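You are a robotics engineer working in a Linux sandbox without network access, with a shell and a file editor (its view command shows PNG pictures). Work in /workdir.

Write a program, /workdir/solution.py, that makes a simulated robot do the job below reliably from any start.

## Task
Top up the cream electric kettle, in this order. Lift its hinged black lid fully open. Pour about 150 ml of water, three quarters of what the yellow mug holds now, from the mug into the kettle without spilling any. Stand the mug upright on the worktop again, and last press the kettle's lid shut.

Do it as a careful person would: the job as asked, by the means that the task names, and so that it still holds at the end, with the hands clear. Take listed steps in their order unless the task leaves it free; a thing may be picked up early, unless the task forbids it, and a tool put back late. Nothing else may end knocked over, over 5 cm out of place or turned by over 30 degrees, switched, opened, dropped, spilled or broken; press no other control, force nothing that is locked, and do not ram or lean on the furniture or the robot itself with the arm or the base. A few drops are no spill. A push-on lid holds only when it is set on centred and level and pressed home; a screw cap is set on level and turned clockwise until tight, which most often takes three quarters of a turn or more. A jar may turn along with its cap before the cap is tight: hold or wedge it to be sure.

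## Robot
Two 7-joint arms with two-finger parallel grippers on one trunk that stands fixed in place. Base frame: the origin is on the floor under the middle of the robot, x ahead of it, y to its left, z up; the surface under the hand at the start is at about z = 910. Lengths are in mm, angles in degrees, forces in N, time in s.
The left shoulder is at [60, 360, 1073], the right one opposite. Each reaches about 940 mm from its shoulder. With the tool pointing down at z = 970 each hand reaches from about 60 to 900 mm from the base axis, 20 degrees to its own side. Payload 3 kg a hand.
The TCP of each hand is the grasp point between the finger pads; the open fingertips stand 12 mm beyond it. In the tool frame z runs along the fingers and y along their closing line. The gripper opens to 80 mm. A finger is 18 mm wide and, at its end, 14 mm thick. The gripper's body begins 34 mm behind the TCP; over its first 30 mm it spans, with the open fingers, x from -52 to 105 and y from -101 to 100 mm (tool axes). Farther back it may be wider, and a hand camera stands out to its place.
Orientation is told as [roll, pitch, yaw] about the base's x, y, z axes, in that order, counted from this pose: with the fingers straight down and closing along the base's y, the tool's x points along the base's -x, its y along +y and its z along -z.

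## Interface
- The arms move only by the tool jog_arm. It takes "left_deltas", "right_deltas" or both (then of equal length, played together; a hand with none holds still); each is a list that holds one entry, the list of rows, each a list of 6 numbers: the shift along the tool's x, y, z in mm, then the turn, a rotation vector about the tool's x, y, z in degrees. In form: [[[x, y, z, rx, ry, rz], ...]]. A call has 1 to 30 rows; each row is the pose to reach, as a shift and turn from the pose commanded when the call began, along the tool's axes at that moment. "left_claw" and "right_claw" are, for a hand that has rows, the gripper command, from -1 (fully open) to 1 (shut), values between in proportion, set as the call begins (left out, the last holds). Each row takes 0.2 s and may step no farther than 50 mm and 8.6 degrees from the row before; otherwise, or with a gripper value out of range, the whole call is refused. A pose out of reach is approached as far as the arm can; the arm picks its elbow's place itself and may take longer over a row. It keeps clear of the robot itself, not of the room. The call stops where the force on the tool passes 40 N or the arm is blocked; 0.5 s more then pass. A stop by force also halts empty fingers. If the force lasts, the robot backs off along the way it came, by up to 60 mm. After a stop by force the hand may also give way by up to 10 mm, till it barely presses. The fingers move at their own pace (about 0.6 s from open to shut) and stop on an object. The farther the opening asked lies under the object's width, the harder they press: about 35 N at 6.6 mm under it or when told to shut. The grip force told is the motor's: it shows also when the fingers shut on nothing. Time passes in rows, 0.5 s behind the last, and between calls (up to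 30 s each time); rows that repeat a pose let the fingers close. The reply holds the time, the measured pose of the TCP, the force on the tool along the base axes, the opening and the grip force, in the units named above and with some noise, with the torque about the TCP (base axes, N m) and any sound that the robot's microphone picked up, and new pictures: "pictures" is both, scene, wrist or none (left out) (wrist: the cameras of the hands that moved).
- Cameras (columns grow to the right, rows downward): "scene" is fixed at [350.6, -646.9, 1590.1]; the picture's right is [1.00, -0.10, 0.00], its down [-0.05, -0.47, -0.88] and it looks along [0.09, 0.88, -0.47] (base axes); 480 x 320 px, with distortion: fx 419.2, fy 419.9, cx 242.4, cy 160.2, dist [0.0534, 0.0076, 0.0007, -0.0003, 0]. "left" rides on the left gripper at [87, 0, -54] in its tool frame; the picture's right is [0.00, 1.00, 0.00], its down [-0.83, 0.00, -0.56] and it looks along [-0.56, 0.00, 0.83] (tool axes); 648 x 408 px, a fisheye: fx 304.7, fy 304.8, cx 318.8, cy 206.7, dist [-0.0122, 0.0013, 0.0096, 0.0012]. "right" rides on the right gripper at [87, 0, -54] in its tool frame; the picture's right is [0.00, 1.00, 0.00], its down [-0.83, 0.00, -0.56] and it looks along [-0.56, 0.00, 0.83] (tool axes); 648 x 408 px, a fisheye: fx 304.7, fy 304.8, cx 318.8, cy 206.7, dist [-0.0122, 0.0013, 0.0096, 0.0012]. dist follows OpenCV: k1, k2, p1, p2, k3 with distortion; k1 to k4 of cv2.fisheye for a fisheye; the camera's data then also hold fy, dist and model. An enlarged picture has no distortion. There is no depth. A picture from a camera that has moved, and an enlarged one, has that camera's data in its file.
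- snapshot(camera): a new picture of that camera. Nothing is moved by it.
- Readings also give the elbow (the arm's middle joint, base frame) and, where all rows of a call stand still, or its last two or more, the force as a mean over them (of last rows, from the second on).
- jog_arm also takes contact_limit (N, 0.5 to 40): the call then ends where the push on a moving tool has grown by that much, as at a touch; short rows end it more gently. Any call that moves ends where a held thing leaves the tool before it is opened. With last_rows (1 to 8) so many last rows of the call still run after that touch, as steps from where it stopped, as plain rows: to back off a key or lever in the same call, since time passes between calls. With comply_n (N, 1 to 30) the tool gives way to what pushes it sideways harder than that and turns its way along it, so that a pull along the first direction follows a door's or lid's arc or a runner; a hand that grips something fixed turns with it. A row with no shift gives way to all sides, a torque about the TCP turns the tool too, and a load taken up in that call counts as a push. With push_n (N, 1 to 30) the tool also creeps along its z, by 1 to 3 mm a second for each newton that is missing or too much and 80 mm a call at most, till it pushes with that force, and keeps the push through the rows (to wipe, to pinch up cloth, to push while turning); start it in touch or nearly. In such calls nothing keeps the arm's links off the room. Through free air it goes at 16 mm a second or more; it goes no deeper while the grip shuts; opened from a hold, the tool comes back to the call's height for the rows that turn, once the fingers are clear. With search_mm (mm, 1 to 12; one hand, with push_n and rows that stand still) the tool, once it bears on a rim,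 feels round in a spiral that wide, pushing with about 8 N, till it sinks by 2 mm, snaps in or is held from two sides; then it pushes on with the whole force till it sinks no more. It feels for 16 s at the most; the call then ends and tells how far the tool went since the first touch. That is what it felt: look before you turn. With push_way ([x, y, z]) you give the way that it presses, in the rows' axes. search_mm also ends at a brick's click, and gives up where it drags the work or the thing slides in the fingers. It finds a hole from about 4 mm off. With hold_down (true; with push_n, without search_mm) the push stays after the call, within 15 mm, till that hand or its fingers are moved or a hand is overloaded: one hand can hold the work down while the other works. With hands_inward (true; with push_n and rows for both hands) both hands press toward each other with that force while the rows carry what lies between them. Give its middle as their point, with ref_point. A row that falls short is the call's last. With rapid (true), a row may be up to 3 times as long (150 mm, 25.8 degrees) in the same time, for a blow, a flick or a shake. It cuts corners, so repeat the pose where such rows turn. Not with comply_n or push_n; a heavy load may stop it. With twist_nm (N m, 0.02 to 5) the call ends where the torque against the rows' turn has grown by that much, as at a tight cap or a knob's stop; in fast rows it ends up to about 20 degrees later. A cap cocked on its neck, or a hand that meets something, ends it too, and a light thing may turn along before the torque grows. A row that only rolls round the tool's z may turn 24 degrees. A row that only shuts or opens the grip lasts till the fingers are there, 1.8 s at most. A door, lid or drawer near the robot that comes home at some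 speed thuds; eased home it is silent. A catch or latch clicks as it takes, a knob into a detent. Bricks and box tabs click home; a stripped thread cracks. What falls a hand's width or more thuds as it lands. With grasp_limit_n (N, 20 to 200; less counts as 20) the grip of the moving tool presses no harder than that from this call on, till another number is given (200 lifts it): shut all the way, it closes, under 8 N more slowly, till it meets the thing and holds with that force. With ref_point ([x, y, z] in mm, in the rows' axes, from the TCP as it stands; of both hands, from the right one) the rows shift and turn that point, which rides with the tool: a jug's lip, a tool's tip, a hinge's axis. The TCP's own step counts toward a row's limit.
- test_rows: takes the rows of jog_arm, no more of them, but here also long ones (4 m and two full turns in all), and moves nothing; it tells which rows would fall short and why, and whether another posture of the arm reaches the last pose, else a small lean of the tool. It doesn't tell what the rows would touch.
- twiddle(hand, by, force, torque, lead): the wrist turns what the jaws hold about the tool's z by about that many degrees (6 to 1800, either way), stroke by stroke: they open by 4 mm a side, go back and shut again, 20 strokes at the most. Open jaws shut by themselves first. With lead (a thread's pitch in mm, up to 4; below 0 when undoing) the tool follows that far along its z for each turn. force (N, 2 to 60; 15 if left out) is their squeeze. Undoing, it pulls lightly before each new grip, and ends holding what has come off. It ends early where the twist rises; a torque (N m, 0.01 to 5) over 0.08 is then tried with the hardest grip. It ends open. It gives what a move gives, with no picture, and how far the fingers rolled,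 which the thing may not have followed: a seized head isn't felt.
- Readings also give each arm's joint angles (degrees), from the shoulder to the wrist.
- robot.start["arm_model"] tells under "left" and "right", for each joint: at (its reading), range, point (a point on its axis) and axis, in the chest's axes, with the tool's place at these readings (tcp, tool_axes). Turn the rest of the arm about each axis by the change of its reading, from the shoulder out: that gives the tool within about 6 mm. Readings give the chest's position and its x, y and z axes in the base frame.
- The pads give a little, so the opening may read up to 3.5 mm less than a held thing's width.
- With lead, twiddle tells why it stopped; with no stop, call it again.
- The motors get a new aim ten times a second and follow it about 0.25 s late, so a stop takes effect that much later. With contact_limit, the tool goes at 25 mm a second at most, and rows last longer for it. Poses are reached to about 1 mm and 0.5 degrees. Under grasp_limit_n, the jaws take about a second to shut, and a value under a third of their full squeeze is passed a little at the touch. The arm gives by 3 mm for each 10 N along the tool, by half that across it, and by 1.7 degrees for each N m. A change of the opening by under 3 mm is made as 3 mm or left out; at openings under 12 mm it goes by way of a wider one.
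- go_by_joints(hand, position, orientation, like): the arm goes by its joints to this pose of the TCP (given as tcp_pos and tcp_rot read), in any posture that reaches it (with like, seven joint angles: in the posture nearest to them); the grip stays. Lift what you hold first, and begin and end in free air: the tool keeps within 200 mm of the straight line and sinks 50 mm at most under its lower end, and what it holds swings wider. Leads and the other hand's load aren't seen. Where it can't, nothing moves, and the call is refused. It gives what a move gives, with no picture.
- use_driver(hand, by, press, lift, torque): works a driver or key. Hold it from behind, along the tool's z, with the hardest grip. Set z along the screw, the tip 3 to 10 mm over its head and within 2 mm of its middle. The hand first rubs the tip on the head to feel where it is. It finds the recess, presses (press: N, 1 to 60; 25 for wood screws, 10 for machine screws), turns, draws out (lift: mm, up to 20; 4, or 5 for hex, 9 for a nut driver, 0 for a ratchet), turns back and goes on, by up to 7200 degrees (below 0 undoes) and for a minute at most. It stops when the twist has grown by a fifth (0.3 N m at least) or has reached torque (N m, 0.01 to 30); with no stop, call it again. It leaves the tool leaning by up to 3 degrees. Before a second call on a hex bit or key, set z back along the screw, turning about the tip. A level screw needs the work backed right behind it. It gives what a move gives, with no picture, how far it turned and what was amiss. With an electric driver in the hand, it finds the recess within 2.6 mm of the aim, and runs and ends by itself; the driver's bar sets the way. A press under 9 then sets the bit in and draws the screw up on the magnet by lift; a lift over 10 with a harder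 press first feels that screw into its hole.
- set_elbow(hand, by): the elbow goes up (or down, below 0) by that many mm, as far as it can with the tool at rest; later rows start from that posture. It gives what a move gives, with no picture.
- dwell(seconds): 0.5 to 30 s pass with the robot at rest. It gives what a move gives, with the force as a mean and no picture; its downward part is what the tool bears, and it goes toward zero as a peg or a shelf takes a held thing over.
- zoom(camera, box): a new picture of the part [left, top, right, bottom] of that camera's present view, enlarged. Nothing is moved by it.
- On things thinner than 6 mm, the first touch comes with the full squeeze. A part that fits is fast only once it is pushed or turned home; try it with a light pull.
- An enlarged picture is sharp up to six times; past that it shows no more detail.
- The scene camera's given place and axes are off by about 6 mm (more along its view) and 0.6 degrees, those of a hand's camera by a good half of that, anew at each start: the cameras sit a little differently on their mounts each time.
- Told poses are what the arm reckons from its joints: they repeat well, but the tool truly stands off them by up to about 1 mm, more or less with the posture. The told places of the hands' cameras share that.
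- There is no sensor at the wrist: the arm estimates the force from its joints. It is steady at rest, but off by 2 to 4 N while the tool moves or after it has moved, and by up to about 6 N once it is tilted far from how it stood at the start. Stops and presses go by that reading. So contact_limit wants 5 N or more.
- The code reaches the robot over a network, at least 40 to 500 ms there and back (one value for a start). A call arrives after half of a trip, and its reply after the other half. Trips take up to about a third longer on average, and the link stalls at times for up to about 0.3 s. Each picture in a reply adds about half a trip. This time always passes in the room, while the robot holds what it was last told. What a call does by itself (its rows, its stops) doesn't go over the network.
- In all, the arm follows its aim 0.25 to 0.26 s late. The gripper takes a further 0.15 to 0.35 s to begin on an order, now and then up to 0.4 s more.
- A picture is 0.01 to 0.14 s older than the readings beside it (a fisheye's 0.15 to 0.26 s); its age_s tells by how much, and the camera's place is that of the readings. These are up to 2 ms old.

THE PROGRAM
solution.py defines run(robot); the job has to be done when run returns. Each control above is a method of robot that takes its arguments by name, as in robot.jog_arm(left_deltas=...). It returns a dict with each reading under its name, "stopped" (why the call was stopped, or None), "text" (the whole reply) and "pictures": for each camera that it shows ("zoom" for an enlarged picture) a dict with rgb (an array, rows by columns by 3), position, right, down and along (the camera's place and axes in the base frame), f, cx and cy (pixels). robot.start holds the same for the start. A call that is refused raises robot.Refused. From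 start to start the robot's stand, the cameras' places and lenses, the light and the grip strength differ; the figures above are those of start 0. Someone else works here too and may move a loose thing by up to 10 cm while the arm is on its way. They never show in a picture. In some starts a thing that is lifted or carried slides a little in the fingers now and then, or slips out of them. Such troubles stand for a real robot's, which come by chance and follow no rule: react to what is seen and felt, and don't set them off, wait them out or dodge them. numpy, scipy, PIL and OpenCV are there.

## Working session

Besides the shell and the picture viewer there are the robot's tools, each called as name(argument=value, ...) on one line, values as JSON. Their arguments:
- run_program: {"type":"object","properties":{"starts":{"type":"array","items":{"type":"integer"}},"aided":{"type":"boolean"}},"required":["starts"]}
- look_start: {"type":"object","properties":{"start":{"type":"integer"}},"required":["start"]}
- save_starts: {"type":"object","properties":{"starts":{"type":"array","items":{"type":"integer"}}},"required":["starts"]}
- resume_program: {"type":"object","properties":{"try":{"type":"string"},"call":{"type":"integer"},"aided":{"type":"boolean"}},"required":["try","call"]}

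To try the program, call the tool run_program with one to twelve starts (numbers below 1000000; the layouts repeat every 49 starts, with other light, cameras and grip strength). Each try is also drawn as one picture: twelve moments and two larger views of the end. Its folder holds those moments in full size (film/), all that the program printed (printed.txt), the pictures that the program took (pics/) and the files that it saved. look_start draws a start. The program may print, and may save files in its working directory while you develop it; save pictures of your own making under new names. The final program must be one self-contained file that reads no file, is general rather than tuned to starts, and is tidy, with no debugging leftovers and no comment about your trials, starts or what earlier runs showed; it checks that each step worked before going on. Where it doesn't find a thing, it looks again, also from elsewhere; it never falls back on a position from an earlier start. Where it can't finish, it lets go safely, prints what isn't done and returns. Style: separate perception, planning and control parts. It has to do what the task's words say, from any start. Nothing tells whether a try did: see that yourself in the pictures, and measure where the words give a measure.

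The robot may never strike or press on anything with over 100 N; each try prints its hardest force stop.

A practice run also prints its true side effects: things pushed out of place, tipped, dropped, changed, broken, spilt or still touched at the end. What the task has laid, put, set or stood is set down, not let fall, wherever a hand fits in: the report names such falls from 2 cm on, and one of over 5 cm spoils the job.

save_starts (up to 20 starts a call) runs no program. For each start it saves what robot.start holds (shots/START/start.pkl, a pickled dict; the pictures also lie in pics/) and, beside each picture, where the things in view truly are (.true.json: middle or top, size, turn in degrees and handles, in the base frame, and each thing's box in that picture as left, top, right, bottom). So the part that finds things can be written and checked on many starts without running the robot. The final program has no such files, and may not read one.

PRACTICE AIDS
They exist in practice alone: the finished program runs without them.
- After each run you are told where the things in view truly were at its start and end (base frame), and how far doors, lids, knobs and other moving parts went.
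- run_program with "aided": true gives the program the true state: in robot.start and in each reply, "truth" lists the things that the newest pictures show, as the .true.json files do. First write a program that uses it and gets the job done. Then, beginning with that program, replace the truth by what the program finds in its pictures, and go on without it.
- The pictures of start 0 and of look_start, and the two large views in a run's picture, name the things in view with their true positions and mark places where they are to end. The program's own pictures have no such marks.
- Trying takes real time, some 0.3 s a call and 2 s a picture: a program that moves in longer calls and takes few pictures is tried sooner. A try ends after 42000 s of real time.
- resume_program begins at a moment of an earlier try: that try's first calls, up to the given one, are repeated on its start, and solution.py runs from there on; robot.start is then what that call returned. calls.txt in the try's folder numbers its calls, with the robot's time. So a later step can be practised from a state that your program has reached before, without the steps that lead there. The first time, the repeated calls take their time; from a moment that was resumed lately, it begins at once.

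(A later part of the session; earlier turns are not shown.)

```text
#35 t=90.3 [6] right p=[671.1, -149.6, 1149.3] r=[-5.9, 50.8, -173.2] F=[2.7, -1.8, 13.3] w=22.9 g=41.8 q=[31, 0, -16, 128, -30, 2, -145] {'contact_limit': 20.0} 
       ['heard: click']
      TRUE kettle lid {'centre': [670.0, -134.0, 1125.0], 'now': -0.0}
#36 t=93.0 [5] right p=[671.1, -149.6, 1149.3] r=[-6.2, 50.8, -173.4] F=[1.6, -3.6, 1.3] w=43.9 g=0.1 q=[31, 0, -16, 128, -30, 1, -145] {'right_claw': -0.1} 
#37 t=94.8 [5] right p=[619.8, -163.9, 1186.7] r=[-6.1, 50.9, -173.4] F=[1.9, -3.6, 1.5] w=43.9 g=0.0 q=[31, -12, -15, 135, -33, 7, -144]  
#38 t=96.6 [4] right p=[546.2, -139.2, 1256.6] r=[0.1, 47.9, -178.7] F=[-0.6, -2.4, 0.6] w=79.9 g=0.0 q=[28, -25, -1, 133, -38, 33, -129] {'right_claw': -1.0} 
#39 t=97.6 [1] right p=[546.5, -139.4, 1256.5] r=[0.1, 47.9, -178.7] F=[-0.8, -2.6, 1.1] w=79.9 g=0.1 q=[28, -25, -1, 133, -38, 33, -129] {'pictures': 'wrist'} 
      > camera_mount  [ 87.7  -3.6 -55.2] 0.14s
      > measure_kettle [True] Pose([ 671.4 -136.7 1122. ], [0.  0.  2.4]) 0.09s
      > measure_kettle [False] Pose([ 672.9 -133.2 1122. ], [0.  0.  0.2]) 0.10s
      > lid_angle  0.0 0.02s
      > lid_angle  0.0 0.02s
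WALL 272

start 4: the program ran to its end; ended at 92 s after 39 calls; force stops 0; side effects: none; picture: runs/009_start4/film.png
truly, at the start (base frame, mm): kettle lid middle [669.0, -85.0, 1125.0], turned to -0.0 degrees (shut 0.0, open 82.0); mug middle [449.0, 64.0, 956.0], turned -60.0 degrees; kettle middle [670.0, -57.0, 1024.0], turned 90.0 degrees; toaster lever middle [651.0, -450.0, 1036.0], slid to -0.0 (shut 0.0, open 76.0); toaster middle [682.0, -450.0, 1005.0], turned -90.0 degrees; toaster browning dial middle [542.0, -480.0, 948.0], turned to 100.0 degrees (shut 0.0, open 250.0); toaster socket switch middle [941.0, -350.0, 1163.0], turned to 10.0 degrees (shut -10.0, open 10.0)
truly, at the end (base frame, mm): kettle lid middle [670.0, -84.0, 1125.0], turned to -0.0 degrees (shut 0.0, open 82.0); mug middle [449.0, 64.0, 956.0], turned -60.0 degrees; kettle middle [670.0, -56.0, 1024.0], turned 90.0 degrees; kettle base middle [670.0, -88.0, 921.0], turned 90.0 degrees; teaspoon middle [420.0, -110.0, 917.0], turned 80.0 degrees; kettle switch middle [767.0, -31.0, 948.0], turned to 0.0 degrees (shut 0.0, open 14.0); kettle base socket switch middle [941.0, 30.0, 1163.0], turned to 10.0 degrees (shut -10.0, open 10.0); kettle base plug middle [944.0, 30.0, 1100.0], turned -90.0 degrees; toaster lever middle [651.0, -450.0, 1036.0], slid to -0.0 (shut 0.0, open 76.0)
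truly, parts that move: kettle lid turns from 0 (shut) to 82 (open) degrees: -0 at the start, -0 to 81.8 on the way, -0 at the end; toaster lever slides from 0 (shut) to 76 (open) mm: -0 at the start, -0 to -0 on the way, -0 at the end; toaster browning dial turns from 0 (shut) to 250 (open) degrees: 100 at the start, 100 to 100 on the way, 100 at the end; toaster socket switch turns from -10 (shut) to 10 (open) degrees: 10 at the start, 10 to 10 on the way, 10 at the end; kettle switch turns from 0 (shut) to 14 (open) degrees: 0 at the start, 0 to 0 on the way, 0 at the end; kettle base socket switch turns from -10 (shut) to 10 (open) degrees: 10 at the start, 10 to 10 on the way, 10 at the end; toaster cancel button slides from 0 (shut) to 2 (open) mm: -0 at the start, -0 to -0 on the way, -0 at the end; cooker oven dial turns from 0 (shut) to 260 (open) degrees: 0 at the start, 0 to 0 on the way, 0 at the end
 -52, 46, -103]  
#28 t=67.7 [3] right p=[546.1, -87.5, 1257.8] r=[-0.2, 48.2, -179.3] F=[-0.4, 0.8, -0.9] w=80.0 g=0.1 q=[44, -20, -9, 127, -46, 39, -119] {'right_claw': -1.0} 
#29 t=68.6 [1] right p=[546.2, -87.9, 1257.9] r=[-0.1, 48.2, -179.5] F=[0.0, 0.8, -0.9] w=80.0 g=0.0 q=[44, -20, -9, 127, -46, 39, -119] {'pictures': 'wrist'} 
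      > camera_mount  [ 84.7   1.2 -56.2] 0.13s
      > measure_kettle [True] None 0.10s
      > measure_kettle [False] Pose([ 671.4  -86.7 1122. ], [0.  0.  0.5]) 0.09s
      > lid_angle  81.0 0.02s
#30 t=70.2 [3] right p=[515.9, -28.0, 1236.0] r=[0.1, 50.0, 175.8] F=[-0.7, -0.5, -1.0] w=43.8 g=0.1 q=[43, -16, 0, 125, -52, 46, -103] {'right_claw': -0.1} 
#31 t=73.7 [14] right p=[617.2, 30.5, 1217.5] r=[77.4, -0.3, -128.9] F=[-1.0, 0.1, -0.2] w=43.8 g=0.1 q=[48, 19, 4, 90, -79, 87, -161]  
#32 t=77.3 [15] right p=[670.3, -11.7, 1202.3] r=[77.3, -0.2, -128.8] F=[-0.5, 1.7, 0.1] w=43.8 g=0.0 q=[44, 20, 2, 91, -81, 80, -160] {'contact_limit': 10.0} 
#33 t=79.4 [5] right p=[670.4, -11.7, 1202.0] r=[77.3, -0.2, -128.9] F=[-0.6, 1.5, 0.1] w=22.9 g=35.9 q=[44, 20, 2, 91, -81, 80, -160] {'right_claw': 1.0} 
#34 t=83.8 [19] right p=[670.7, -96.8, 1157.6] r=[9.5, 48.3, -162.1] F=[-2.3, -0.7, 2.7] w=22.9 g=35.9 q=[25, 2, -3, 119, -48, 16, -130]  
      TRUE kettle lid {'centre': [670.0, -83.0, 1130.0], 'now': 5.7}
#35 t=85.7 [6] right p=[670.5, -99.9, 1150.0] r=[-6.0, 51.2, -173.9] F=[1.7, 1.4, 13.5] w=22.9 g=36.1 q=[23, 3, -4, 122, -45, 5, -127] {'contact_limit': 20.0} 
       ['heard: click']
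      TRUE kettle lid {'centre': [670.0, -84.0, 1125.0], 'now': -0.0}
#36 t=88.1 [5] right p=[670.5, -99.9, 1150.1] r=[-6.1, 51.2, -173.9] F=[0.5, -0.3, -0.4] w=43.8 g=0.1 q=[23, 2, -4, 122, -45, 5, -127] {'right_claw': -0.1} 
#37 t=89.8 [5] right p=[618.7, -113.8, 1186.1] r=[-6.3, 50.7, -174.0] F=[0.4, 0.6, -1.3] w=43.8 g=0.0 q=[25, -9, -4, 131, -38, 9, -134]  
#38 t=91.2 [4] right p=[546.6, -88.3, 1257.3] r=[0.0, 47.9, -179.3] F=[0.5, 0.1, -1.1] w=79.8 g=0.0 q=[26, -20, 6, 128, -38, 36, -124] {'right_claw': -1.0} 
#39 t=92.0 [1] right p=[546.1, -87.4, 1256.3] r=[0.0, 47.9, -179.2] F=[0.4, 0.5, -0.8] w=79.8 g=0.1 q=[26, -20, 6, 128, -38, 35, -124] {'pictures': 'wrist'} 
      > camera_mount  [ 84.6   1.3 -56.1] 0.13s
      > measure_kettle [True] Pose([ 671.3  -86.4 1122. ], [0.  0.  1.5]) 0.09s
      > measure_kettle [False] Pose([ 673.1  -82.9 1122. ], [ 0.   0.  -0.7]) 0.10s
      > lid_angle  0.0 0.02s
      > lid_angle  0.0 0.02s
WALL 250

start 6: the program ran to its end; ended at 101 s after 39 calls; force stops 0; side effects: none; picture: runs/009_start6/film.png
truly, at the start (base frame, mm): kettle lid middle [719.0, -85.0, 1125.0], turned to -0.0 degrees (shut 0.0, open 82.0); mug middle [499.0, 64.0, 956.0], turned -60.0 degrees; kettle middle [720.0, -57.0, 1024.0], turned 90.0 degrees; cooker side unit worktop top [688.0, -1200.0, 910.0], turned -90.0 degrees; toaster lever middle [701.0, -450.0, 1036.0], slid to -0.0 (shut 0.0, open 76.0)
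truly, at the end (base frame, mm): kettle lid middle [720.0, -84.0, 1125.0], turned to -0.0 degrees (shut 0.0, open 82.0); mug middle [499.0, 64.0, 956.0], turned -60.0 degrees; kettle middle [720.0, -56.0, 1024.0], turned 91.0 degrees; kettle base middle [720.0, -88.0, 921.0], turned 90.0 degrees; teaspoon middle [470.0, -110.0, 917.0], turned 80.0 degrees; kettle switch middle [816.0, -30.0, 948.0], turned to 0.0 degrees (shut 0.0, open 14.0); kettle base socket switch middle [991.0, 30.0, 1163.0], turned to 10.0 degrees (shut -10.0, open 10.0); toaster lever middle [701.0, -450.0, 1036.0], slid to -0.0 (shut 0.0, open 76.0); kettle base plug middle [994.0, 30.0, 1100.0], turned -90.0 degrees
truly, parts that move: kettle lid turns from 0 (shut) to 82 (open) degrees: -0 at the start, -0 to 81.8 on the way, -0 at the end; toaster lever slides from 0 (shut) to 76 (open) mm: -0 at the start, -0 to -0 on the way, -0 at the end; kettle switch turns from 0 (shut) to 14 (open) degrees: 0 at the start, 0 to 0 on the way, 0 at the end; kettle base socket switch turns from -10 (shut) to 10 (open) degrees: 10 at the start, 10 to 10 on the way, 10 at the end; toaster socket switch turns from -10 (shut) to 10 (open) degrees: 10 at the start, 10 to 10 on the way, 10 at the end; toaster cancel button slides from 0 (shut) to 2 (open) mm: -0 at the start, -0 to -0 on the way, -0 at the end; cooker oven dial turns from 0 (shut) to 260 (open) degrees: 0 at the start, 0 to 0 on the way, 0 at the end; cooker front right knob turns from 180 (shut) to 0 (open) degrees: 180 at the start, 180 to 180 on the way, 180 at the end
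aw': -1.0} 
#29 t=74.9 [1] right p=[594.3, -90.8, 1257.0] r=[-0.3, 48.4, -179.0] F=[0.0, 1.2, 0.4] w=80.0 g=0.1 q=[53, -14, -22, 121, -48, 37, -121] {'pictures': 'wrist'} 
      > camera_mount  [ 86.6  -1.1 -51.8] 0.12s
      > measure_kettle [True] None 0.11s
      > measure_kettle [False] Pose([ 719.8  -87.2 1122. ], [0.  0.  1.4]) 0.09s
      > lid_angle  81.0 0.02s
#30 t=76.9 [3] right p=[563.5, -31.1, 1236.8] r=[-0.2, 49.9, 176.1] F=[-0.5, 0.3, 1.1] w=43.8 g=0.1 q=[54, -11, -14, 120, -54, 44, -106] {'right_claw': -0.1} 
#31 t=80.6 [14] right p=[663.5, 29.5, 1217.9] r=[77.3, -0.4, -128.0] F=[-2.6, 0.8, -0.4] w=43.8 g=0.1 q=[59, 25, -15, 84, -74, 79, -164]  
#32 t=84.3 [14] right p=[717.7, -12.7, 1201.9] r=[77.3, -0.2, -128.0] F=[-3.2, 0.1, -0.4] w=43.8 g=0.1 q=[54, 27, -16, 83, -75, 72, -164] {'contact_limit': 10.0} 
#33 t=86.5 [5] right p=[717.7, -12.9, 1202.7] r=[77.3, -0.1, -127.6] F=[-1.2, 1.2, 1.9] w=23.0 g=25.1 q=[54, 27, -16, 83, -75, 71, -164] {'right_claw': 1.0} 
      TRUE kettle {'centre': [720.0, -57.0, 1024.0], 'yaw': 91.0, 'tilt': 0}
#34 t=91.2 [19] right p=[719.3, -97.8, 1157.7] r=[10.0, 48.2, -161.1] F=[-2.3, -2.2, 4.8] w=23.0 g=24.5 q=[33, 9, -14, 111, -38, 15, -140]  
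      TRUE kettle lid {'centre': [720.0, -84.0, 1131.0], 'now': 6.0}
      TRUE kettle {'centre': [720.0, -56.0, 1024.0], 'yaw': 91.0, 'tilt': 0}
#35 t=93.2 [6] right p=[719.4, -100.9, 1148.6] r=[-6.2, 50.7, -173.3] F=[0.9, 1.5, 10.6] w=23.0 g=25.2 q=[28, 10, -9, 115, -26, 5, -145] {'contact_limit': 20.0} 
       ['heard: click']
      TRUE kettle lid {'centre': [720.0, -84.0, 1125.0], 'now': -0.0}
#36 t=96.0 [5] right p=[719.4, -100.8, 1148.6] r=[-6.4, 50.7, -173.5] F=[-0.2, 1.2, 1.9] w=43.8 g=0.1 q=[28, 10, -9, 115, -26, 5, -145] {'right_claw': -0.1} 
#37 t=97.8 [5] right p=[668.3, -115.1, 1185.9] r=[-6.2, 50.3, -173.3] F=[-0.1, 0.9, 1.5] w=43.8 g=0.0 q=[28, -2, -8, 123, -28, 9, -144]  
#38 t=99.5 [4] right p=[594.8, -90.8, 1257.0] r=[0.0, 48.0, -178.6] F=[-0.4, 0.8, 1.9] w=80.0 g=0.1 q=[29, -13, 0, 122, -39, 33, -126] {'right_claw': -1.0} 
#39 t=100.7 [1] right p=[595.1, -90.6, 1256.9] r=[-0.1, 48.0, -178.6] F=[-0.8, 0.6, 2.3] w=80.0 g=0.1 q=[29, -13, 0, 122, -39, 33, -126] {'pictures': 'wrist'} 
      > camera_mount  [ 86.6  -1.  -51.8] 0.12s
      > measure_kettle [True] Pose([ 720.4  -87.3 1122. ], [0.  0.  2.4]) 0.09s
      > measure_kettle [False] Pose([ 721.8  -83.6 1122. ], [0.  0.  0.4]) 0.09s
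      > lid_angle  0.0 0.02s
      > lid_angle  0.0 0.02s
WALL 298

start 7: the program ran to its end; ended at 93 s after 39 calls; force stops 0; side effects: none; picture: runs/009_start7/film.png
truly, at the start (base frame, mm): kettle lid middle [619.0, -85.0, 1125.0], turned to -0.0 degrees (shut 0.0, open 82.0); mug middle [399.0, 64.0, 956.0], turned -60.0 degrees; kettle middle [620.0, -57.0, 1024.0], turned 90.0 degrees; cooker side unit worktop top [588.0, -1200.0, 910.0], turned -90.0 degrees; toaster lever middle [601.0, -450.0, 1036.0], slid to -0.0 (shut 0.0, open 76.0)
truly, at the end (base frame, mm): kettle lid middle [622.0, -85.0, 1125.0], turned to -0.0 degrees (shut 0.0, open 82.0); mug middle [399.0, 64.0, 956.0], turned -60.0 degrees; kettle middle [622.0, -57.0, 1024.0], turned 91.0 degrees; cooker side unit worktop top [588.0, -1200.0, 910.0], turned -90.0 degrees; kettle base middle [620.0, -88.0, 921.0], turned 90.0 degrees; teaspoon middle [370.0, -110.0, 917.0], turned 80.0 degrees; kettle switch middle [718.0, -31.0, 948.0], turned to 0.0 degrees (shut 0.0, open 14.0); kettle base socket switch middle [891.0, 30.0, 1163.0], turned to 10.0 degrees (shut -10.0, open 10.0); toaster lever middle [601.0, -450.0, 1036.0], slid to -0.0 (shut 0.0, open 76.0); saucepan lid middle [458.0, 633.0, 1035.0], turned -60.0 degrees; kettle base plug middle [894.0, 30.0, 1100.0], turned -90.0 degrees
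truly, parts that move: kettle lid turns from 0 (shut) to 82 (open) degrees: -0 at the start, -0 to 81.9 on the way, -0 at the end; toaster lever slides from 0 (shut) to 76 (open) mm: -0 at the start, -0 to -0 on the way, -0 at the end; kettle switch turns from 0 (shut) to 14 (open) degrees: 0 at the start, 0 to 0 on the way, 0 at the end; kettle base socket switch turns from -10 (shut) to 10 (open) degrees: 10 at the start, 10 to 10 on the way, 10 at the end; toaster socket switch turns from -10 (shut) to 10 (open) degrees: 10 at the start, 10 to 10 on the way, 10 at the end; toaster cancel button slides from 0 (shut) to 2 (open) mm: -0 at the start, -0 to -0 on the way, -0 at the end; cooker oven dial turns from 0 (shut) to 260 (open) degrees: 0 at the start, 0 to 0 on the way, 0 at the end; cooker front right knob turns from 180 (shut) to 0 (open) degrees: 180 at the start, 180 to 180 on the way, 180 at the end
[-0.5, 48.0, -178.4] F=[-0.3, 0.2, 1.3] w=79.9 g=0.1 q=[46, -28, -8, 134, -47, 41, -117] {'pictures': 'wrist'} 
      > camera_mount  [ 84.1   3.2 -49.8] 0.11s
      > measure_kettle [True] None 0.09s
      > measure_kettle [False] Pose([ 621.6  -87.8 1122. ], [0.  0.  1.8]) 0.08s
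      > lid_angle  81.0 0.02s
#30 t=68.9 [3] right p=[464.5, -33.1, 1236.5] r=[0.1, 50.1, 176.7] F=[2.3, -1.7, 0.4] w=43.6 g=0.0 q=[45, -24, 2, 132, -51, 48, -102] {'right_claw': -0.1} 
#31 t=72.5 [14] right p=[564.7, 28.7, 1217.7] r=[77.3, -0.5, -127.4] F=[2.1, -4.4, 2.4] w=43.6 g=0.2 q=[47, 12, 10, 100, -79, 90, -158]  
#32 t=76.0 [14] right p=[618.5, -13.5, 1202.5] r=[77.3, -0.5, -127.5] F=[3.0, -2.6, 0.5] w=43.6 g=0.1 q=[43, 13, 6, 101, -81, 82, -158] {'contact_limit': 10.0} 
#33 t=78.8 [5] right p=[618.9, -13.1, 1201.6] r=[77.1, -0.5, -127.6] F=[0.7, -2.6, 0.2] w=22.8 g=38.5 q=[43, 13, 6, 101, -81, 82, -158] {'right_claw': 1.0} 
      TRUE kettle lid {'centre': [620.0, -35.0, 1182.0], 'now': 81.4}
      TRUE kettle {'centre': [620.0, -56.0, 1024.0], 'yaw': 90.0, 'tilt': 0}
#34 t=83.3 [19] right p=[621.4, -97.4, 1158.2] r=[10.3, 48.3, -160.2] F=[0.4, 0.1, 0.5] w=22.8 g=38.1 q=[28, -6, -5, 127, -53, 17, -126]  
      TRUE kettle lid {'centre': [622.0, -85.0, 1132.0], 'now': 7.3}
      TRUE kettle {'centre': [622.0, -57.0, 1024.0], 'yaw': 91.0, 'tilt': 0}
#35 t=85.2 [6] right p=[621.5, -101.2, 1148.0] r=[-5.4, 50.8, -172.0] F=[0.8, 0.6, 8.6] w=22.8 g=38.2 q=[26, -5, -7, 130, -51, 5, -122] {'contact_limit': 20.0} 
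       ['heard: click']
      TRUE kettle lid {'centre': [622.0, -85.0, 1125.0], 'now': -0.0}
#36 t=88.5 [5] right p=[621.5, -101.2, 1147.1] r=[-6.2, 50.7, -172.7] F=[0.2, -1.2, 1.9] w=43.6 g=0.1 q=[27, -5, -7, 130, -50, 5, -122] {'right_claw': -0.1} 
#37 t=90.1 [5] right p=[569.2, -116.0, 1186.7] r=[-5.9, 50.4, -172.9] F=[2.2, -2.0, 1.4] w=43.6 g=0.2 q=[30, -17, -8, 138, -44, 11, -129]  
#38 t=91.6 [4] right p=[496.9, -91.8, 1256.8] r=[0.5, 48.0, -177.8] F=[0.6, -0.5, 0.2] w=79.9 g=0.1 q=[33, -28, 3, 134, -40, 38, -122] {'right_claw': -1.0} 
#39 t=92.5 [1] right p=[496.6, -91.6, 1257.1] r=[0.5, 48.0, -177.7] F=[0.7, -1.1, 0.9] w=79.9 g=0.1 q=[33, -28, 3, 134, -40, 38, -122] {'pictures': 'wrist'} 
      > camera_mount  [ 84.1   3.3 -49.9] 0.13s
      > measure_kettle [True] Pose([ 623.7  -88.  1122. ], [0.  0.  3.4]) 0.09s
      > measure_kettle [False] Pose([ 625.4  -84.6 1122. ], [0.  0.  1.1]) 0.10s
      > lid_angle  0.0 0.02s
      > lid_angle  0.0 0.02s
WALL 261

start 8: the program ran to its end; ended at 93 s after 39 calls; force stops 0; side effects: none; picture: runs/009_start8/film.png
truly, at the start (base frame, mm): kettle lid middle [669.0, -135.0, 1125.0], turned to -0.0 degrees (shut 0.0, open 82.0); mug middle [449.0, 14.0, 956.0], turned -60.0 degrees; kettle middle [670.0, -107.0, 1024.0], turned 90.0 degrees; cooker side unit worktop top [638.0, -1250.0, 910.0], turned -90.0 degrees
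truly, at the end (base frame, mm): kettle lid middle [671.0, -133.0, 1125.0], turned to -0.0 degrees (shut 0.0, open 82.0); mug middle [449.0, 14.0, 956.0], turned -60.0 degrees; kettle middle [671.0, -105.0, 1024.0], turned 91.0 degrees; cooker side unit worktop top [638.0, -1250.0, 910.0], turned -90.0 degrees; kettle base middle [670.0, -138.0, 921.0], turned 90.0 degrees; teaspoon middle [420.0, -160.0, 917.0], turned 80.0 degrees; kettle switch middle [767.0, -80.0, 948.0], turned to 0.0 degrees (shut 0.0, open 14.0); kettle base socket switch middle [941.0, -20.0, 1163.0], turned to 10.0 degrees (shut -10.0, open 10.0); toaster lever middle [651.0, -500.0, 1036.0], slid to -0.0 (shut 0.0, open 76.0); kettle base plug middle [944.0, -20.0, 1100.0], turned -90.0 degrees; saucepan lid middle [508.0, 583.0, 1035.0], turned -60.0 degrees
truly, parts that move: kettle lid turns from 0 (shut) to 82 (open) degrees: -0 at the start, -0 to 81.8 on the way, -0 at the end; kettle switch turns from 0 (shut) to 14 (open) degrees: 0 at the start, 0 to 0 on the way, 0 at the end; kettle base socket switch turns from -10 (shut) to 10 (open) degrees: 10 at the start, 10 to 10 on the way, 10 at the end; toaster lever slides from 0 (shut) to 76 (open) mm: -0 at the start, -0 to -0 on the way, -0 at the end; toaster socket switch turns from -10 (shut) to 10 (open) degrees: 10 at the start, 10 to 10 on the way, 10 at the end; toaster cancel button slides from 0 (shut) to 2 (open) mm: -0 at the start, -0 to -0 on the way, -0 at the end; cooker oven dial turns from 0 (shut) to 260 (open) degrees: 0 at the start, 0 to 0 on the way, 0 at the end; cooker front right knob turns from 180 (shut) to 0 (open) degrees: 180 at the start, 180 to 180 on the way, 180 at the end

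#29 t=67.2 [1] right p=[548.6, -137.9, 1256.3] r=[0.2, 47.7, -179.0] F=[1.0, 3.2, -1.1] w=79.8 g=0.3 q=[53, -26, -22, 131, -51, 40, -120] {'pictures': 'wrist'} 
      > camera_mount  [ 87.    1.8 -59.5] 0.12s
      > measure_kettle [True] None 0.10s
      > measure_kettle [False] Pose([ 671.7 -137.1 1122. ], [0.  0.  1.3]) 0.09s
      > lid_angle  81.0 0.02s
#30 t=69.0 [3] right p=[515.1, -81.5, 1237.2] r=[-0.2, 50.1, 175.9] F=[1.5, 2.3, -1.6] w=43.8 g=0.1 q=[54, -24, -14, 131, -57, 46, -104] {'right_claw': -0.1} 
#31 t=72.5 [14] right p=[615.4, -20.4, 1219.2] r=[77.2, 0.0, -127.9] F=[1.2, 3.6, -1.3] w=43.8 g=0.0 q=[55, 11, -7, 101, -78, 81, -159]  
#32 t=75.9 [14] right p=[669.9, -62.8, 1203.0] r=[77.3, -0.1, -127.9] F=[2.4, 4.8, -1.5] w=43.8 g=0.1 q=[50, 14, -10, 101, -81, 73, -158] {'contact_limit': 10.0} 
#33 t=78.8 [5] right p=[669.7, -62.8, 1202.5] r=[77.1, 0.0, -127.9] F=[2.5, 4.8, -3.6] w=22.9 g=31.4 q=[50, 14, -10, 101, -81, 73, -158] {'right_claw': 1.0} 
      TRUE kettle lid {'centre': [669.0, -85.0, 1182.0], 'now': 81.2}
#34 t=83.2 [19] right p=[671.6, -146.6, 1159.5] r=[10.2, 48.7, -160.8] F=[2.9, 0.9, 2.7] w=22.8 g=31.4 q=[35, -1, -18, 124, -46, 12, -137]  
      TRUE kettle lid {'centre': [671.0, -133.0, 1132.0], 'now': 7.1}
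      TRUE kettle {'centre': [671.0, -106.0, 1024.0], 'yaw': 91.0, 'tilt': 0}
#35 t=85.1 [6] right p=[671.6, -150.2, 1149.7] r=[-6.4, 51.1, -173.4] F=[3.7, 3.3, 11.3] w=22.8 g=31.8 q=[34, 0, -19, 128, -29, 1, -145] {'contact_limit': 20.0} 
       ['heard: click']
      TRUE kettle lid {'centre': [671.0, -133.0, 1125.0], 'now': -0.0}
      TRUE kettle {'centre': [671.0, -105.0, 1024.0], 'yaw': 91.0, 'tilt': 0}
#36 t=88.2 [5] right p=[671.3, -149.8, 1148.6] r=[-6.7, 50.6, -173.7] F=[0.9, 2.7, 0.1] w=43.8 g=0.0 q=[34, 0, -18, 128, -27, 1, -147] {'right_claw': -0.1} 
#37 t=89.9 [5] right p=[620.1, -164.8, 1186.9] r=[-6.6, 50.6, -173.7] F=[1.5, 0.8, -0.5] w=43.8 g=0.0 q=[33, -12, -17, 135, -32, 7, -144]  
#38 t=91.5 [4] right p=[546.3, -140.3, 1257.4] r=[-0.3, 48.2, -178.7] F=[0.7, 2.2, -1.0] w=79.8 g=0.0 q=[30, -25, -3, 133, -38, 32, -129] {'right_claw': -1.0} 
#39 t=92.4 [1] right p=[546.5, -139.9, 1257.3] r=[-0.3, 48.2, -178.7] F=[0.5, 2.2, -1.3] w=79.8 g=0.1 q=[30, -25, -3, 133, -39, 32, -129] {'pictures': 'wrist'} 
      > camera_mount  [ 87.    1.7 -59.4] 0.14s
      > measure_kettle [True] Pose([ 672.  -136.3 1122. ], [0.  0.  2.2]) 0.09s
      > measure_kettle [False] None 0.10s
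      > lid_angle  0.0 0.02s
WALL 281

start 9: the program ran to its end; ended at 89 s after 39 calls; force stops 0; side effects: none; picture: runs/009_start9/film.png
truly, at the start (base frame, mm): kettle lid middle [669.0, -85.0, 1125.0], turned to -0.0 degrees (shut 0.0, open 82.0); mug middle [449.0, 64.0, 956.0], turned -60.0 degrees; kettle middle [670.0, -57.0, 1024.0], turned 90.0 degrees; cooker side unit worktop top [638.0, -1200.0, 910.0], turned -90.0 degrees; toaster lever middle [651.0, -450.0, 1036.0], slid to -0.0 (shut 0.0, open 76.0)
truly, at the end (base frame, mm): kettle lid middle [669.0, -83.0, 1125.0], turned to -0.0 degrees (shut 0.0, open 82.0); mug middle [449.0, 64.0, 956.0], turned -60.0 degrees; kettle middle [670.0, -55.0, 1024.0], turned 90.0 degrees; cooker side unit worktop top [638.0, -1200.0, 910.0], turned -90.0 degrees; kettle base middle [670.0, -88.0, 921.0], turned 90.0 degrees; teaspoon middle [420.0, -110.0, 917.0], turned 80.0 degrees; kettle switch middle [767.0, -31.0, 948.0], turned to 0.0 degrees (shut 0.0, open 14.0); kettle base socket switch middle [941.0, 30.0, 1163.0], turned to 10.0 degrees (shut -10.0, open 10.0); toaster lever middle [651.0, -450.0, 1036.0], slid to -0.0 (shut 0.0, open 76.0); kettle base plug middle [944.0, 30.0, 1100.0], turned -90.0 degrees
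truly, parts that move: kettle lid turns from 0 (shut) to 82 (open) degrees: -0 at the start, -0 to 81.9 on the way, -0 at the end; toaster lever slides from 0 (shut) to 76 (open) mm: -0 at the start, -0 to -0 on the way, -0 at the end; kettle switch turns from 0 (shut) to 14 (open) degrees: 0 at the start, 0 to 0 on the way, 0 at the end; kettle base socket switch turns from -10 (shut) to 10 (open) degrees: 10 at the start, 10 to 10 on the way, 10 at the end; toaster socket switch turns from -10 (shut) to 10 (open) degrees: 10 at the start, 10 to 10 on the way, 10 at the end; toaster cancel button slides from 0 (shut) to 2 (open) mm: -0 at the start, -0 to -0 on the way, -0 at the end; cooker oven dial turns from 0 (shut) to 260 (open) degrees: 0 at the start, 0 to 0 on the way, 0 at the end; cooker front right knob turns from 180 (shut) to 0 (open) degrees: 180 at the start, 180 to 180 on the way, 180 at the end
48.3, -178.9] F=[-1.0, 0.1, -0.2] w=79.7 g=0.1 q=[47, -21, -12, 128, -48, 40, -118] {'pictures': 'wrist'} 
      > camera_mount  [ 86.8   1.9 -54.1] 0.13s
      > measure_kettle [True] None 0.10s
      > measure_kettle [False] Pose([ 668.6  -87.1 1122. ], [0.  0.  0.6]) 0.09s
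      > lid_angle  80.0 0.02s
#30 t=65.9 [3] right p=[513.1, -28.6, 1237.7] r=[-0.4, 50.1, 175.1] F=[0.7, -1.9, -2.0] w=43.7 g=0.1 q=[47, -17, -3, 125, -53, 47, -102] {'right_claw': -0.1} 
#31 t=69.3 [14] right p=[614.1, 30.4, 1219.1] r=[76.9, 0.0, -128.7] F=[-2.5, -0.1, -0.8] w=43.7 g=0.1 q=[51, 19, 2, 91, -78, 86, -161]  
#32 t=72.9 [15] right p=[667.5, -11.9, 1202.7] r=[76.9, -0.1, -128.7] F=[-3.7, -0.5, -0.7] w=43.7 g=0.0 q=[46, 20, -1, 92, -80, 79, -160] {'contact_limit': 10.0} 
#33 t=75.1 [5] right p=[667.4, -11.8, 1202.5] r=[76.9, -0.1, -128.7] F=[-3.3, -0.6, -1.0] w=22.9 g=28.1 q=[46, 20, -1, 92, -80, 79, -160] {'right_claw': 1.0} 
      TRUE kettle lid {'centre': [669.0, -34.0, 1182.0], 'now': 81.8}
#34 t=79.5 [19] right p=[668.3, -97.1, 1157.6] r=[9.5, 48.4, -162.3] F=[-1.4, -2.2, 2.3] w=22.9 g=28.2 q=[28, 2, -6, 120, -49, 17, -130]  
      TRUE kettle lid {'centre': [670.0, -83.0, 1131.0], 'now': 6.1}
#35 t=81.2 [6] right p=[668.0, -99.9, 1148.6] r=[-6.9, 50.9, -174.8] F=[1.8, 1.3, 10.4] w=22.9 g=28.5 q=[26, 2, -7, 123, -44, 5, -127] {'contact_limit': 20.0} 
       ['heard: click']
      TRUE kettle lid {'centre': [670.0, -83.0, 1125.0], 'now': -0.0}
      TRUE kettle {'centre': [670.0, -55.0, 1024.0], 'yaw': 90.0, 'tilt': 0}
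#36 t=83.7 [5] right p=[667.9, -99.9, 1148.6] r=[-7.0, 50.9, -174.9] F=[-0.3, 0.1, 1.1] w=43.7 g=0.0 q=[26, 2, -7, 123, -44, 5, -127] {'right_claw': -0.1} 
      TRUE kettle lid {'centre': [669.0, -83.0, 1125.0], 'now': -0.0}
#37 t=85.2 [5] right p=[616.4, -113.8, 1185.9] r=[-6.3, 50.3, -174.4] F=[0.1, -0.3, -0.7] w=43.7 g=0.0 q=[28, -9, -7, 131, -39, 10, -133]  
#38 t=87.4 [4] right p=[545.2, -87.9, 1256.9] r=[-0.1, 47.9, -179.4] F=[-2.9, -0.4, -1.3] w=79.7 g=0.0 q=[29, -20, 3, 128, -40, 36, -123] {'right_claw': -1.0} 
#39 t=89.0 [1] right p=[544.0, -87.9, 1257.1] r=[-0.1, 47.9, -179.4] F=[-1.6, -0.2, -1.4] w=79.7 g=0.0 q=[29, -21, 3, 128, -40, 36, -123] {'pictures': 'wrist'} 
      > camera_mount  [ 86.9   1.8 -54.1] 0.14s
      > measure_kettle [True] Pose([ 668.6  -86.3 1122. ], [0.  0.  1.1]) 0.09s
      > measure_kettle [False] Pose([ 669.8  -82.5 1122. ], [ 0.   0.  -0.4]) 0.10s
      > lid_angle  0.0 0.02s
      > lid_angle  0.0 0.02s
WALL 255

start 10: the program ran to its end; ended at 104 s after 39 calls; force stops 0; side effects: none; picture: runs/009_start10/film.png
truly, at the start (base frame, mm): kettle lid middle [619.0, -35.0, 1125.0], turned to -0.0 degrees (shut 0.0, open 82.0); mug middle [399.0, 114.0, 956.0], turned -60.0 degrees; kettle middle [620.0, -7.0, 1024.0], turned 90.0 degrees; cooker side unit worktop top [588.0, -1150.0, 910.0], turned -90.0 degrees; toaster lever middle [601.0, -400.0, 1036.0], slid to -0.0 (shut 0.0, open 76.0)
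truly, at the end (base frame, mm): kettle lid middle [621.0, -35.0, 1125.0], turned to -0.0 degrees (shut 0.0, open 82.0); mug middle [399.0, 114.0, 956.0], turned -60.0 degrees; kettle middle [621.0, -7.0, 1024.0], turned 91.0 degrees; kettle base middle [620.0, -38.0, 921.0], turned 90.0 degrees; teaspoon middle [370.0, -60.0, 917.0], turned 80.0 degrees; kettle switch middle [717.0, 19.0, 948.0], turned to 0.0 degrees (shut 0.0, open 14.0); kettle base socket switch middle [891.0, 80.0, 1163.0], turned to 10.0 degrees (shut -10.0, open 10.0); toaster lever middle [601.0, -400.0, 1036.0], slid to -0.0 (shut 0.0, open 76.0); kettle base plug middle [894.0, 80.0, 1100.0], turned -90.0 degrees; frying pan middle [502.0, 331.0, 963.0], turned -60.0 degrees
truly, parts that move: kettle lid turns from 0 (shut) to 82 (open) degrees: -0 at the start, -0 to 82 on the way, -0 at the end; toaster lever slides from 0 (shut) to 76 (open) mm: -0 at the start, -0 to -0 on the way, -0 at the end; toaster browning dial turns from 0 (shut) to 250 (open) degrees: 100 at the start, 100 to 100 on the way, 100 at the end; kettle switch turns from 0 (shut) to 14 (open) degrees: 0 at the start, 0 to 0 on the way, 0 at the end; kettle base socket switch turns from -10 (shut) to 10 (open) degrees: 10 at the start, 10 to 10 on the way, 10 at the end; toaster socket switch turns from -10 (shut) to 10 (open) degrees: 10 at the start, 10 to 10 on the way, 10 at the end; toaster cancel button slides from 0 (shut) to 2 (open) mm: -0 at the start, -0 to -0 on the way, -0 at the end; cooker oven dial turns from 0 (shut) to 260 (open) degrees: 0 at the start, 0 to 0 on the way, 0 at the end
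8, 44, -113] {'right_claw': -1.0} 
#29 t=76.2 [1] right p=[494.3, -43.9, 1256.9] r=[-0.1, 48.2, -178.2] F=[0.9, -2.0, 0.1] w=79.8 g=0.2 q=[49, -23, -6, 129, -48, 44, -113] {'pictures': 'wrist'} 
      > camera_mount  [ 87.6  -1.6 -50.5] 0.12s
      > measure_kettle [True] None 0.10s
      > measure_kettle [False] Pose([ 620.3  -38.6 1122. ], [0.  0.  2.1]) 0.09s
      > lid_angle  81.0 0.02s
#30 t=78.4 [3] right p=[463.1, 15.7, 1237.2] r=[0.1, 50.2, 177.2] F=[3.0, -2.1, 0.7] w=43.9 g=0.1 q=[49, -17, 2, 125, -52, 52, -99] {'right_claw': -0.1} 
#31 t=82.2 [14] right p=[563.6, 76.8, 1218.8] r=[77.2, -0.2, -127.0] F=[1.7, -1.4, 2.1] w=43.9 g=0.1 q=[53, 20, 6, 90, -78, 92, -160]  
#32 t=86.2 [15] right p=[617.9, 36.0, 1202.7] r=[77.1, -0.1, -127.0] F=[1.4, -0.6, 2.4] w=43.9 g=0.0 q=[48, 19, 4, 92, -80, 85, -159] {'contact_limit': 10.0} 
#33 t=88.6 [5] right p=[617.8, 35.9, 1202.2] r=[77.1, -0.1, -127.0] F=[0.8, -1.0, 2.2] w=22.8 g=30.4 q=[48, 19, 4, 92, -80, 85, -159] {'right_claw': 1.0} 
      TRUE kettle lid {'centre': [619.0, 14.0, 1182.0], 'now': 81.5}
#34 t=93.4 [19] right p=[620.5, -48.3, 1158.5] r=[10.1, 48.5, -160.1] F=[0.3, -0.4, 3.4] w=22.8 g=29.6 q=[32, -2, -3, 122, -54, 20, -122]  
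      TRUE kettle lid {'centre': [621.0, -35.0, 1132.0], 'now': 7.1}
      TRUE kettle {'centre': [621.0, -7.0, 1024.0], 'yaw': 91.0, 'tilt': 0}
#35 t=95.5 [6] right p=[620.6, -51.8, 1148.3] r=[-6.3, 51.0, -172.5] F=[4.2, 3.6, 11.4] w=23.0 g=30.3 q=[30, -1, -5, 125, -56, 9, -114] {'contact_limit': 20.0} 
       ['heard: click']
      TRUE kettle lid {'centre': [621.0, -35.0, 1125.0], 'now': -0.0}
#36 t=98.6 [5] right p=[620.5, -51.8, 1148.3] r=[-6.3, 51.0, -172.5] F=[2.2, 1.7, 1.5] w=43.9 g=0.1 q=[30, -1, -5, 125, -56, 9, -114] {'right_claw': -0.1} 
#37 t=100.7 [5] right p=[569.0, -67.1, 1186.9] r=[-6.2, 50.5, -172.4] F=[4.1, -0.1, -1.0] w=43.9 g=0.1 q=[32, -13, -5, 133, -47, 14, -122]  
#38 t=102.5 [4] right p=[495.4, -43.9, 1257.3] r=[-0.5, 48.1, -178.3] F=[3.0, -0.1, 0.3] w=79.8 g=0.0 q=[36, -23, 5, 129, -42, 41, -117] {'right_claw': -1.0} 
#39 t=103.8 [1] right p=[495.7, -43.7, 1257.2] r=[-0.5, 48.1, -178.2] F=[2.4, -0.1, 0.3] w=79.8 g=0.1 q=[36, -23, 5, 129, -42, 41, -117] {'pictures': 'wrist'} 
      > camera_mount  [ 87.6  -1.7 -50.5] 0.13s
      > measure_kettle [True] Pose([ 621.6  -38.4 1122. ], [0.  0.  3.3]) 0.09s
      > measure_kettle [False] Pose([ 623.4  -35.1 1122. ], [0.  0.  1.2]) 0.10s
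      > lid_angle  0.0 0.02s
      > lid_angle  0.0 0.02s
WALL 313

start 11: the program crashed; ended at 39 s after 16 calls; force stops 0; side effects: kettle lid is still touched; picture: runs/009_start11/film.png
truly, at the start (base frame, mm): kettle lid middle [719.0, -85.0, 1125.0], turned to -0.0 degrees (shut 0.0, open 82.0); mug middle [499.0, 64.0, 956.0], turned -60.0 degrees; kettle middle [720.0, -57.0, 1024.0], turned 90.0 degrees; cooker side unit worktop top [688.0, -1200.0, 910.0], turned -90.0 degrees
truly, at the end (base frame, mm): kettle lid middle [719.0, -83.0, 1138.0], turned to 13.3 degrees (shut 0.0, open 82.0); mug middle [499.0, 64.0, 956.0], turned -60.0 degrees; kettle middle [720.0, -57.0, 1024.0], turned 90.0 degrees; kettle switch middle [817.0, -33.0, 948.0], turned to 0.0 degrees (shut 0.0, open 14.0); kettle base middle [720.0, -88.0, 921.0], turned 90.0 degrees; kettle base plug middle [994.0, 30.0, 1100.0], turned -90.0 degrees; kettle base socket switch middle [991.0, 30.0, 1163.0], turned to 10.0 degrees (shut -10.0, open 10.0); tea bag middle [843.0, 125.0, 918.0], turned -88.0 degrees; kettle base cord middle [926.0, 0.0, 948.0]; tea bag dish middle [880.0, 120.0, 925.0], turned -90.0 degrees; tea bag middle [895.0, 124.0, 918.0], turned -93.0 degrees; teaspoon middle [470.0, -110.0, 917.0], turned 80.0 degrees; toaster socket switch middle [991.0, -350.0, 1163.0], turned to 10.0 degrees (shut -10.0, open 10.0); toaster plug middle [994.0, -350.0, 1100.0], turned -90.0 degrees; toaster lever middle [701.0, -450.0, 1036.0], slid to -0.0 (shut 0.0, open 76.0); toaster middle [732.0, -450.0, 1005.0], turned -90.0 degrees
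truly, parts that move: kettle lid turns from 0 (shut) to 82 (open) degrees: -0 at the start, -0 to 13.3 on the way, 13.3 at the end; kettle switch turns from 0 (shut) to 14 (open) degrees: 0 at the start, 0 to 0 on the way, 0 at the end; kettle base socket switch turns from -10 (shut) to 10 (open) degrees: 10 at the start, 10 to 10 on the way, 10 at the end; toaster lever slides from 0 (shut) to 76 (open) mm: -0 at the start, -0 to -0 on the way, -0 at the end; toaster socket switch turns from -10 (shut) to 10 (open) degrees: 10 at the start, 10 to 10 on the way, 10 at the end
0.0 g=21.4 q=[46, 31, -37, 84, 77, 73, -101] {'contact_limit': 6.0} STOP stopped in row 4 (left hand): the force on the tool changed by as much as was asked; the commanded pose now lies on the row's line, as far along as the tool got
       ["stopped in row 4 (left hand): the force on the tool changed by as much as was asked; the commanded pose now lies on the row's line, as far along as the tool got"]
#12 t=27.6 [5] left p=[719.1, 4.4, 1131.0] r=[1.2, -55.7, -89.9] F=[0.7, -2.3, 20.1] w=0.0 g=20.5 q=[46, 31, -36, 84, 78, 73, -102] {'push_n': 20.0, 'hold_down': True} 
#13 t=31.7 [17] right p=[720.3, -100.8, 1148.6] r=[0.1, 49.9, -168.9] F=[1.5, -0.6, 1.0] w=43.9 g=0.1 q=[35, 10, -17, 114, -30, 8, -143] {'contact_limit': 10.0} 
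      TRUE kettle lid {'centre': [720.0, -85.0, 1125.0], 'now': -0.0}
#14 t=33.7 [5] right p=[720.2, -100.9, 1149.5] r=[-0.3, 50.1, -169.3] F=[5.1, 0.6, 2.0] w=23.0 g=30.6 q=[35, 10, -17, 114, -30, 8, -143] {'right_claw': 1.0} 
      TRUE kettle lid {'centre': [719.0, -85.0, 1125.0], 'now': -0.0}
#15 t=37.2 [15] right p=[719.9, -93.2, 1166.7] r=[21.4, 45.4, -153.5] F=[1.6, -2.1, -2.8] w=22.9 g=31.0 q=[41, 10, -19, 108, -44, 23, -140]  
      TRUE kettle lid {'centre': [719.0, -83.0, 1138.0], 'now': 13.3}
#16 t=38.7 [4] left p=[719.6, 18.5, 1148.9] r=[0.2, -55.0, -89.1] F=[0.6, -3.8, -1.9] w=0.0 g=21.1 q=[45, 29, -37, 84, 75, 74, -100]  
WALL 111
Traceback (most recent call last):
  File "solution.py", line 845, in run
    _real_run(_Spy(robot))
    ~~~~~~~~~^^^^^^^^^^^^^
  File "solution.py", line 791, in run
    job.open_lid()
    ~~~~~~~~~~~~^^
  File "solution.py", line 759, in open_lid
    if self.unlatch_lid(force) if angle < 12.0 else self.reach_knob(angle):
       ~~~~~~~~~~~~~~~~^^^^^^^
  File "solution.py", line 741, in unlatch_lid
    self.free_kettle()
    ~~~~~~~~~~~~~~~~^^
  File "solution.py", line 726, in free_kettle
    self.left.go(self.left.aim.shifted(self.kettle.R @ [0.0, 15.0, 30.0]), step=10.0)
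    ~~~~~~~~~~~~^^^^^^^^^^^^^^^^^^^^^^^^^^^^^^^^^^^^^^^^^^^^^^^^^^^^^^^^^^^^^^^^^^^^^
  File "solution.py", line 590, in go
    raise Failed(f"the {self.hand} hand didn't get where it should: {self.reply['stopped'] or 'out of reach'}")
<run_path>.Failed: the left hand didn't get where it should: out of reach

start 12: the program ran to its end; ended at 94 s after 39 calls; force stops 0; side effects: none; picture: runs/009_start12/film.png
truly, at the start (base frame, mm): kettle lid middle [619.0, -85.0, 1125.0], turned to -0.0 degrees (shut 0.0, open 82.0); mug middle [399.0, 64.0, 956.0], turned -60.0 degrees; kettle middle [620.0, -57.0, 1024.0], turned 90.0 degrees; cooker side unit worktop top [588.0, -1200.0, 910.0], turned -90.0 degrees; toaster lever middle [601.0, -450.0, 1036.0], slid to -0.0 (shut 0.0, open 76.0)
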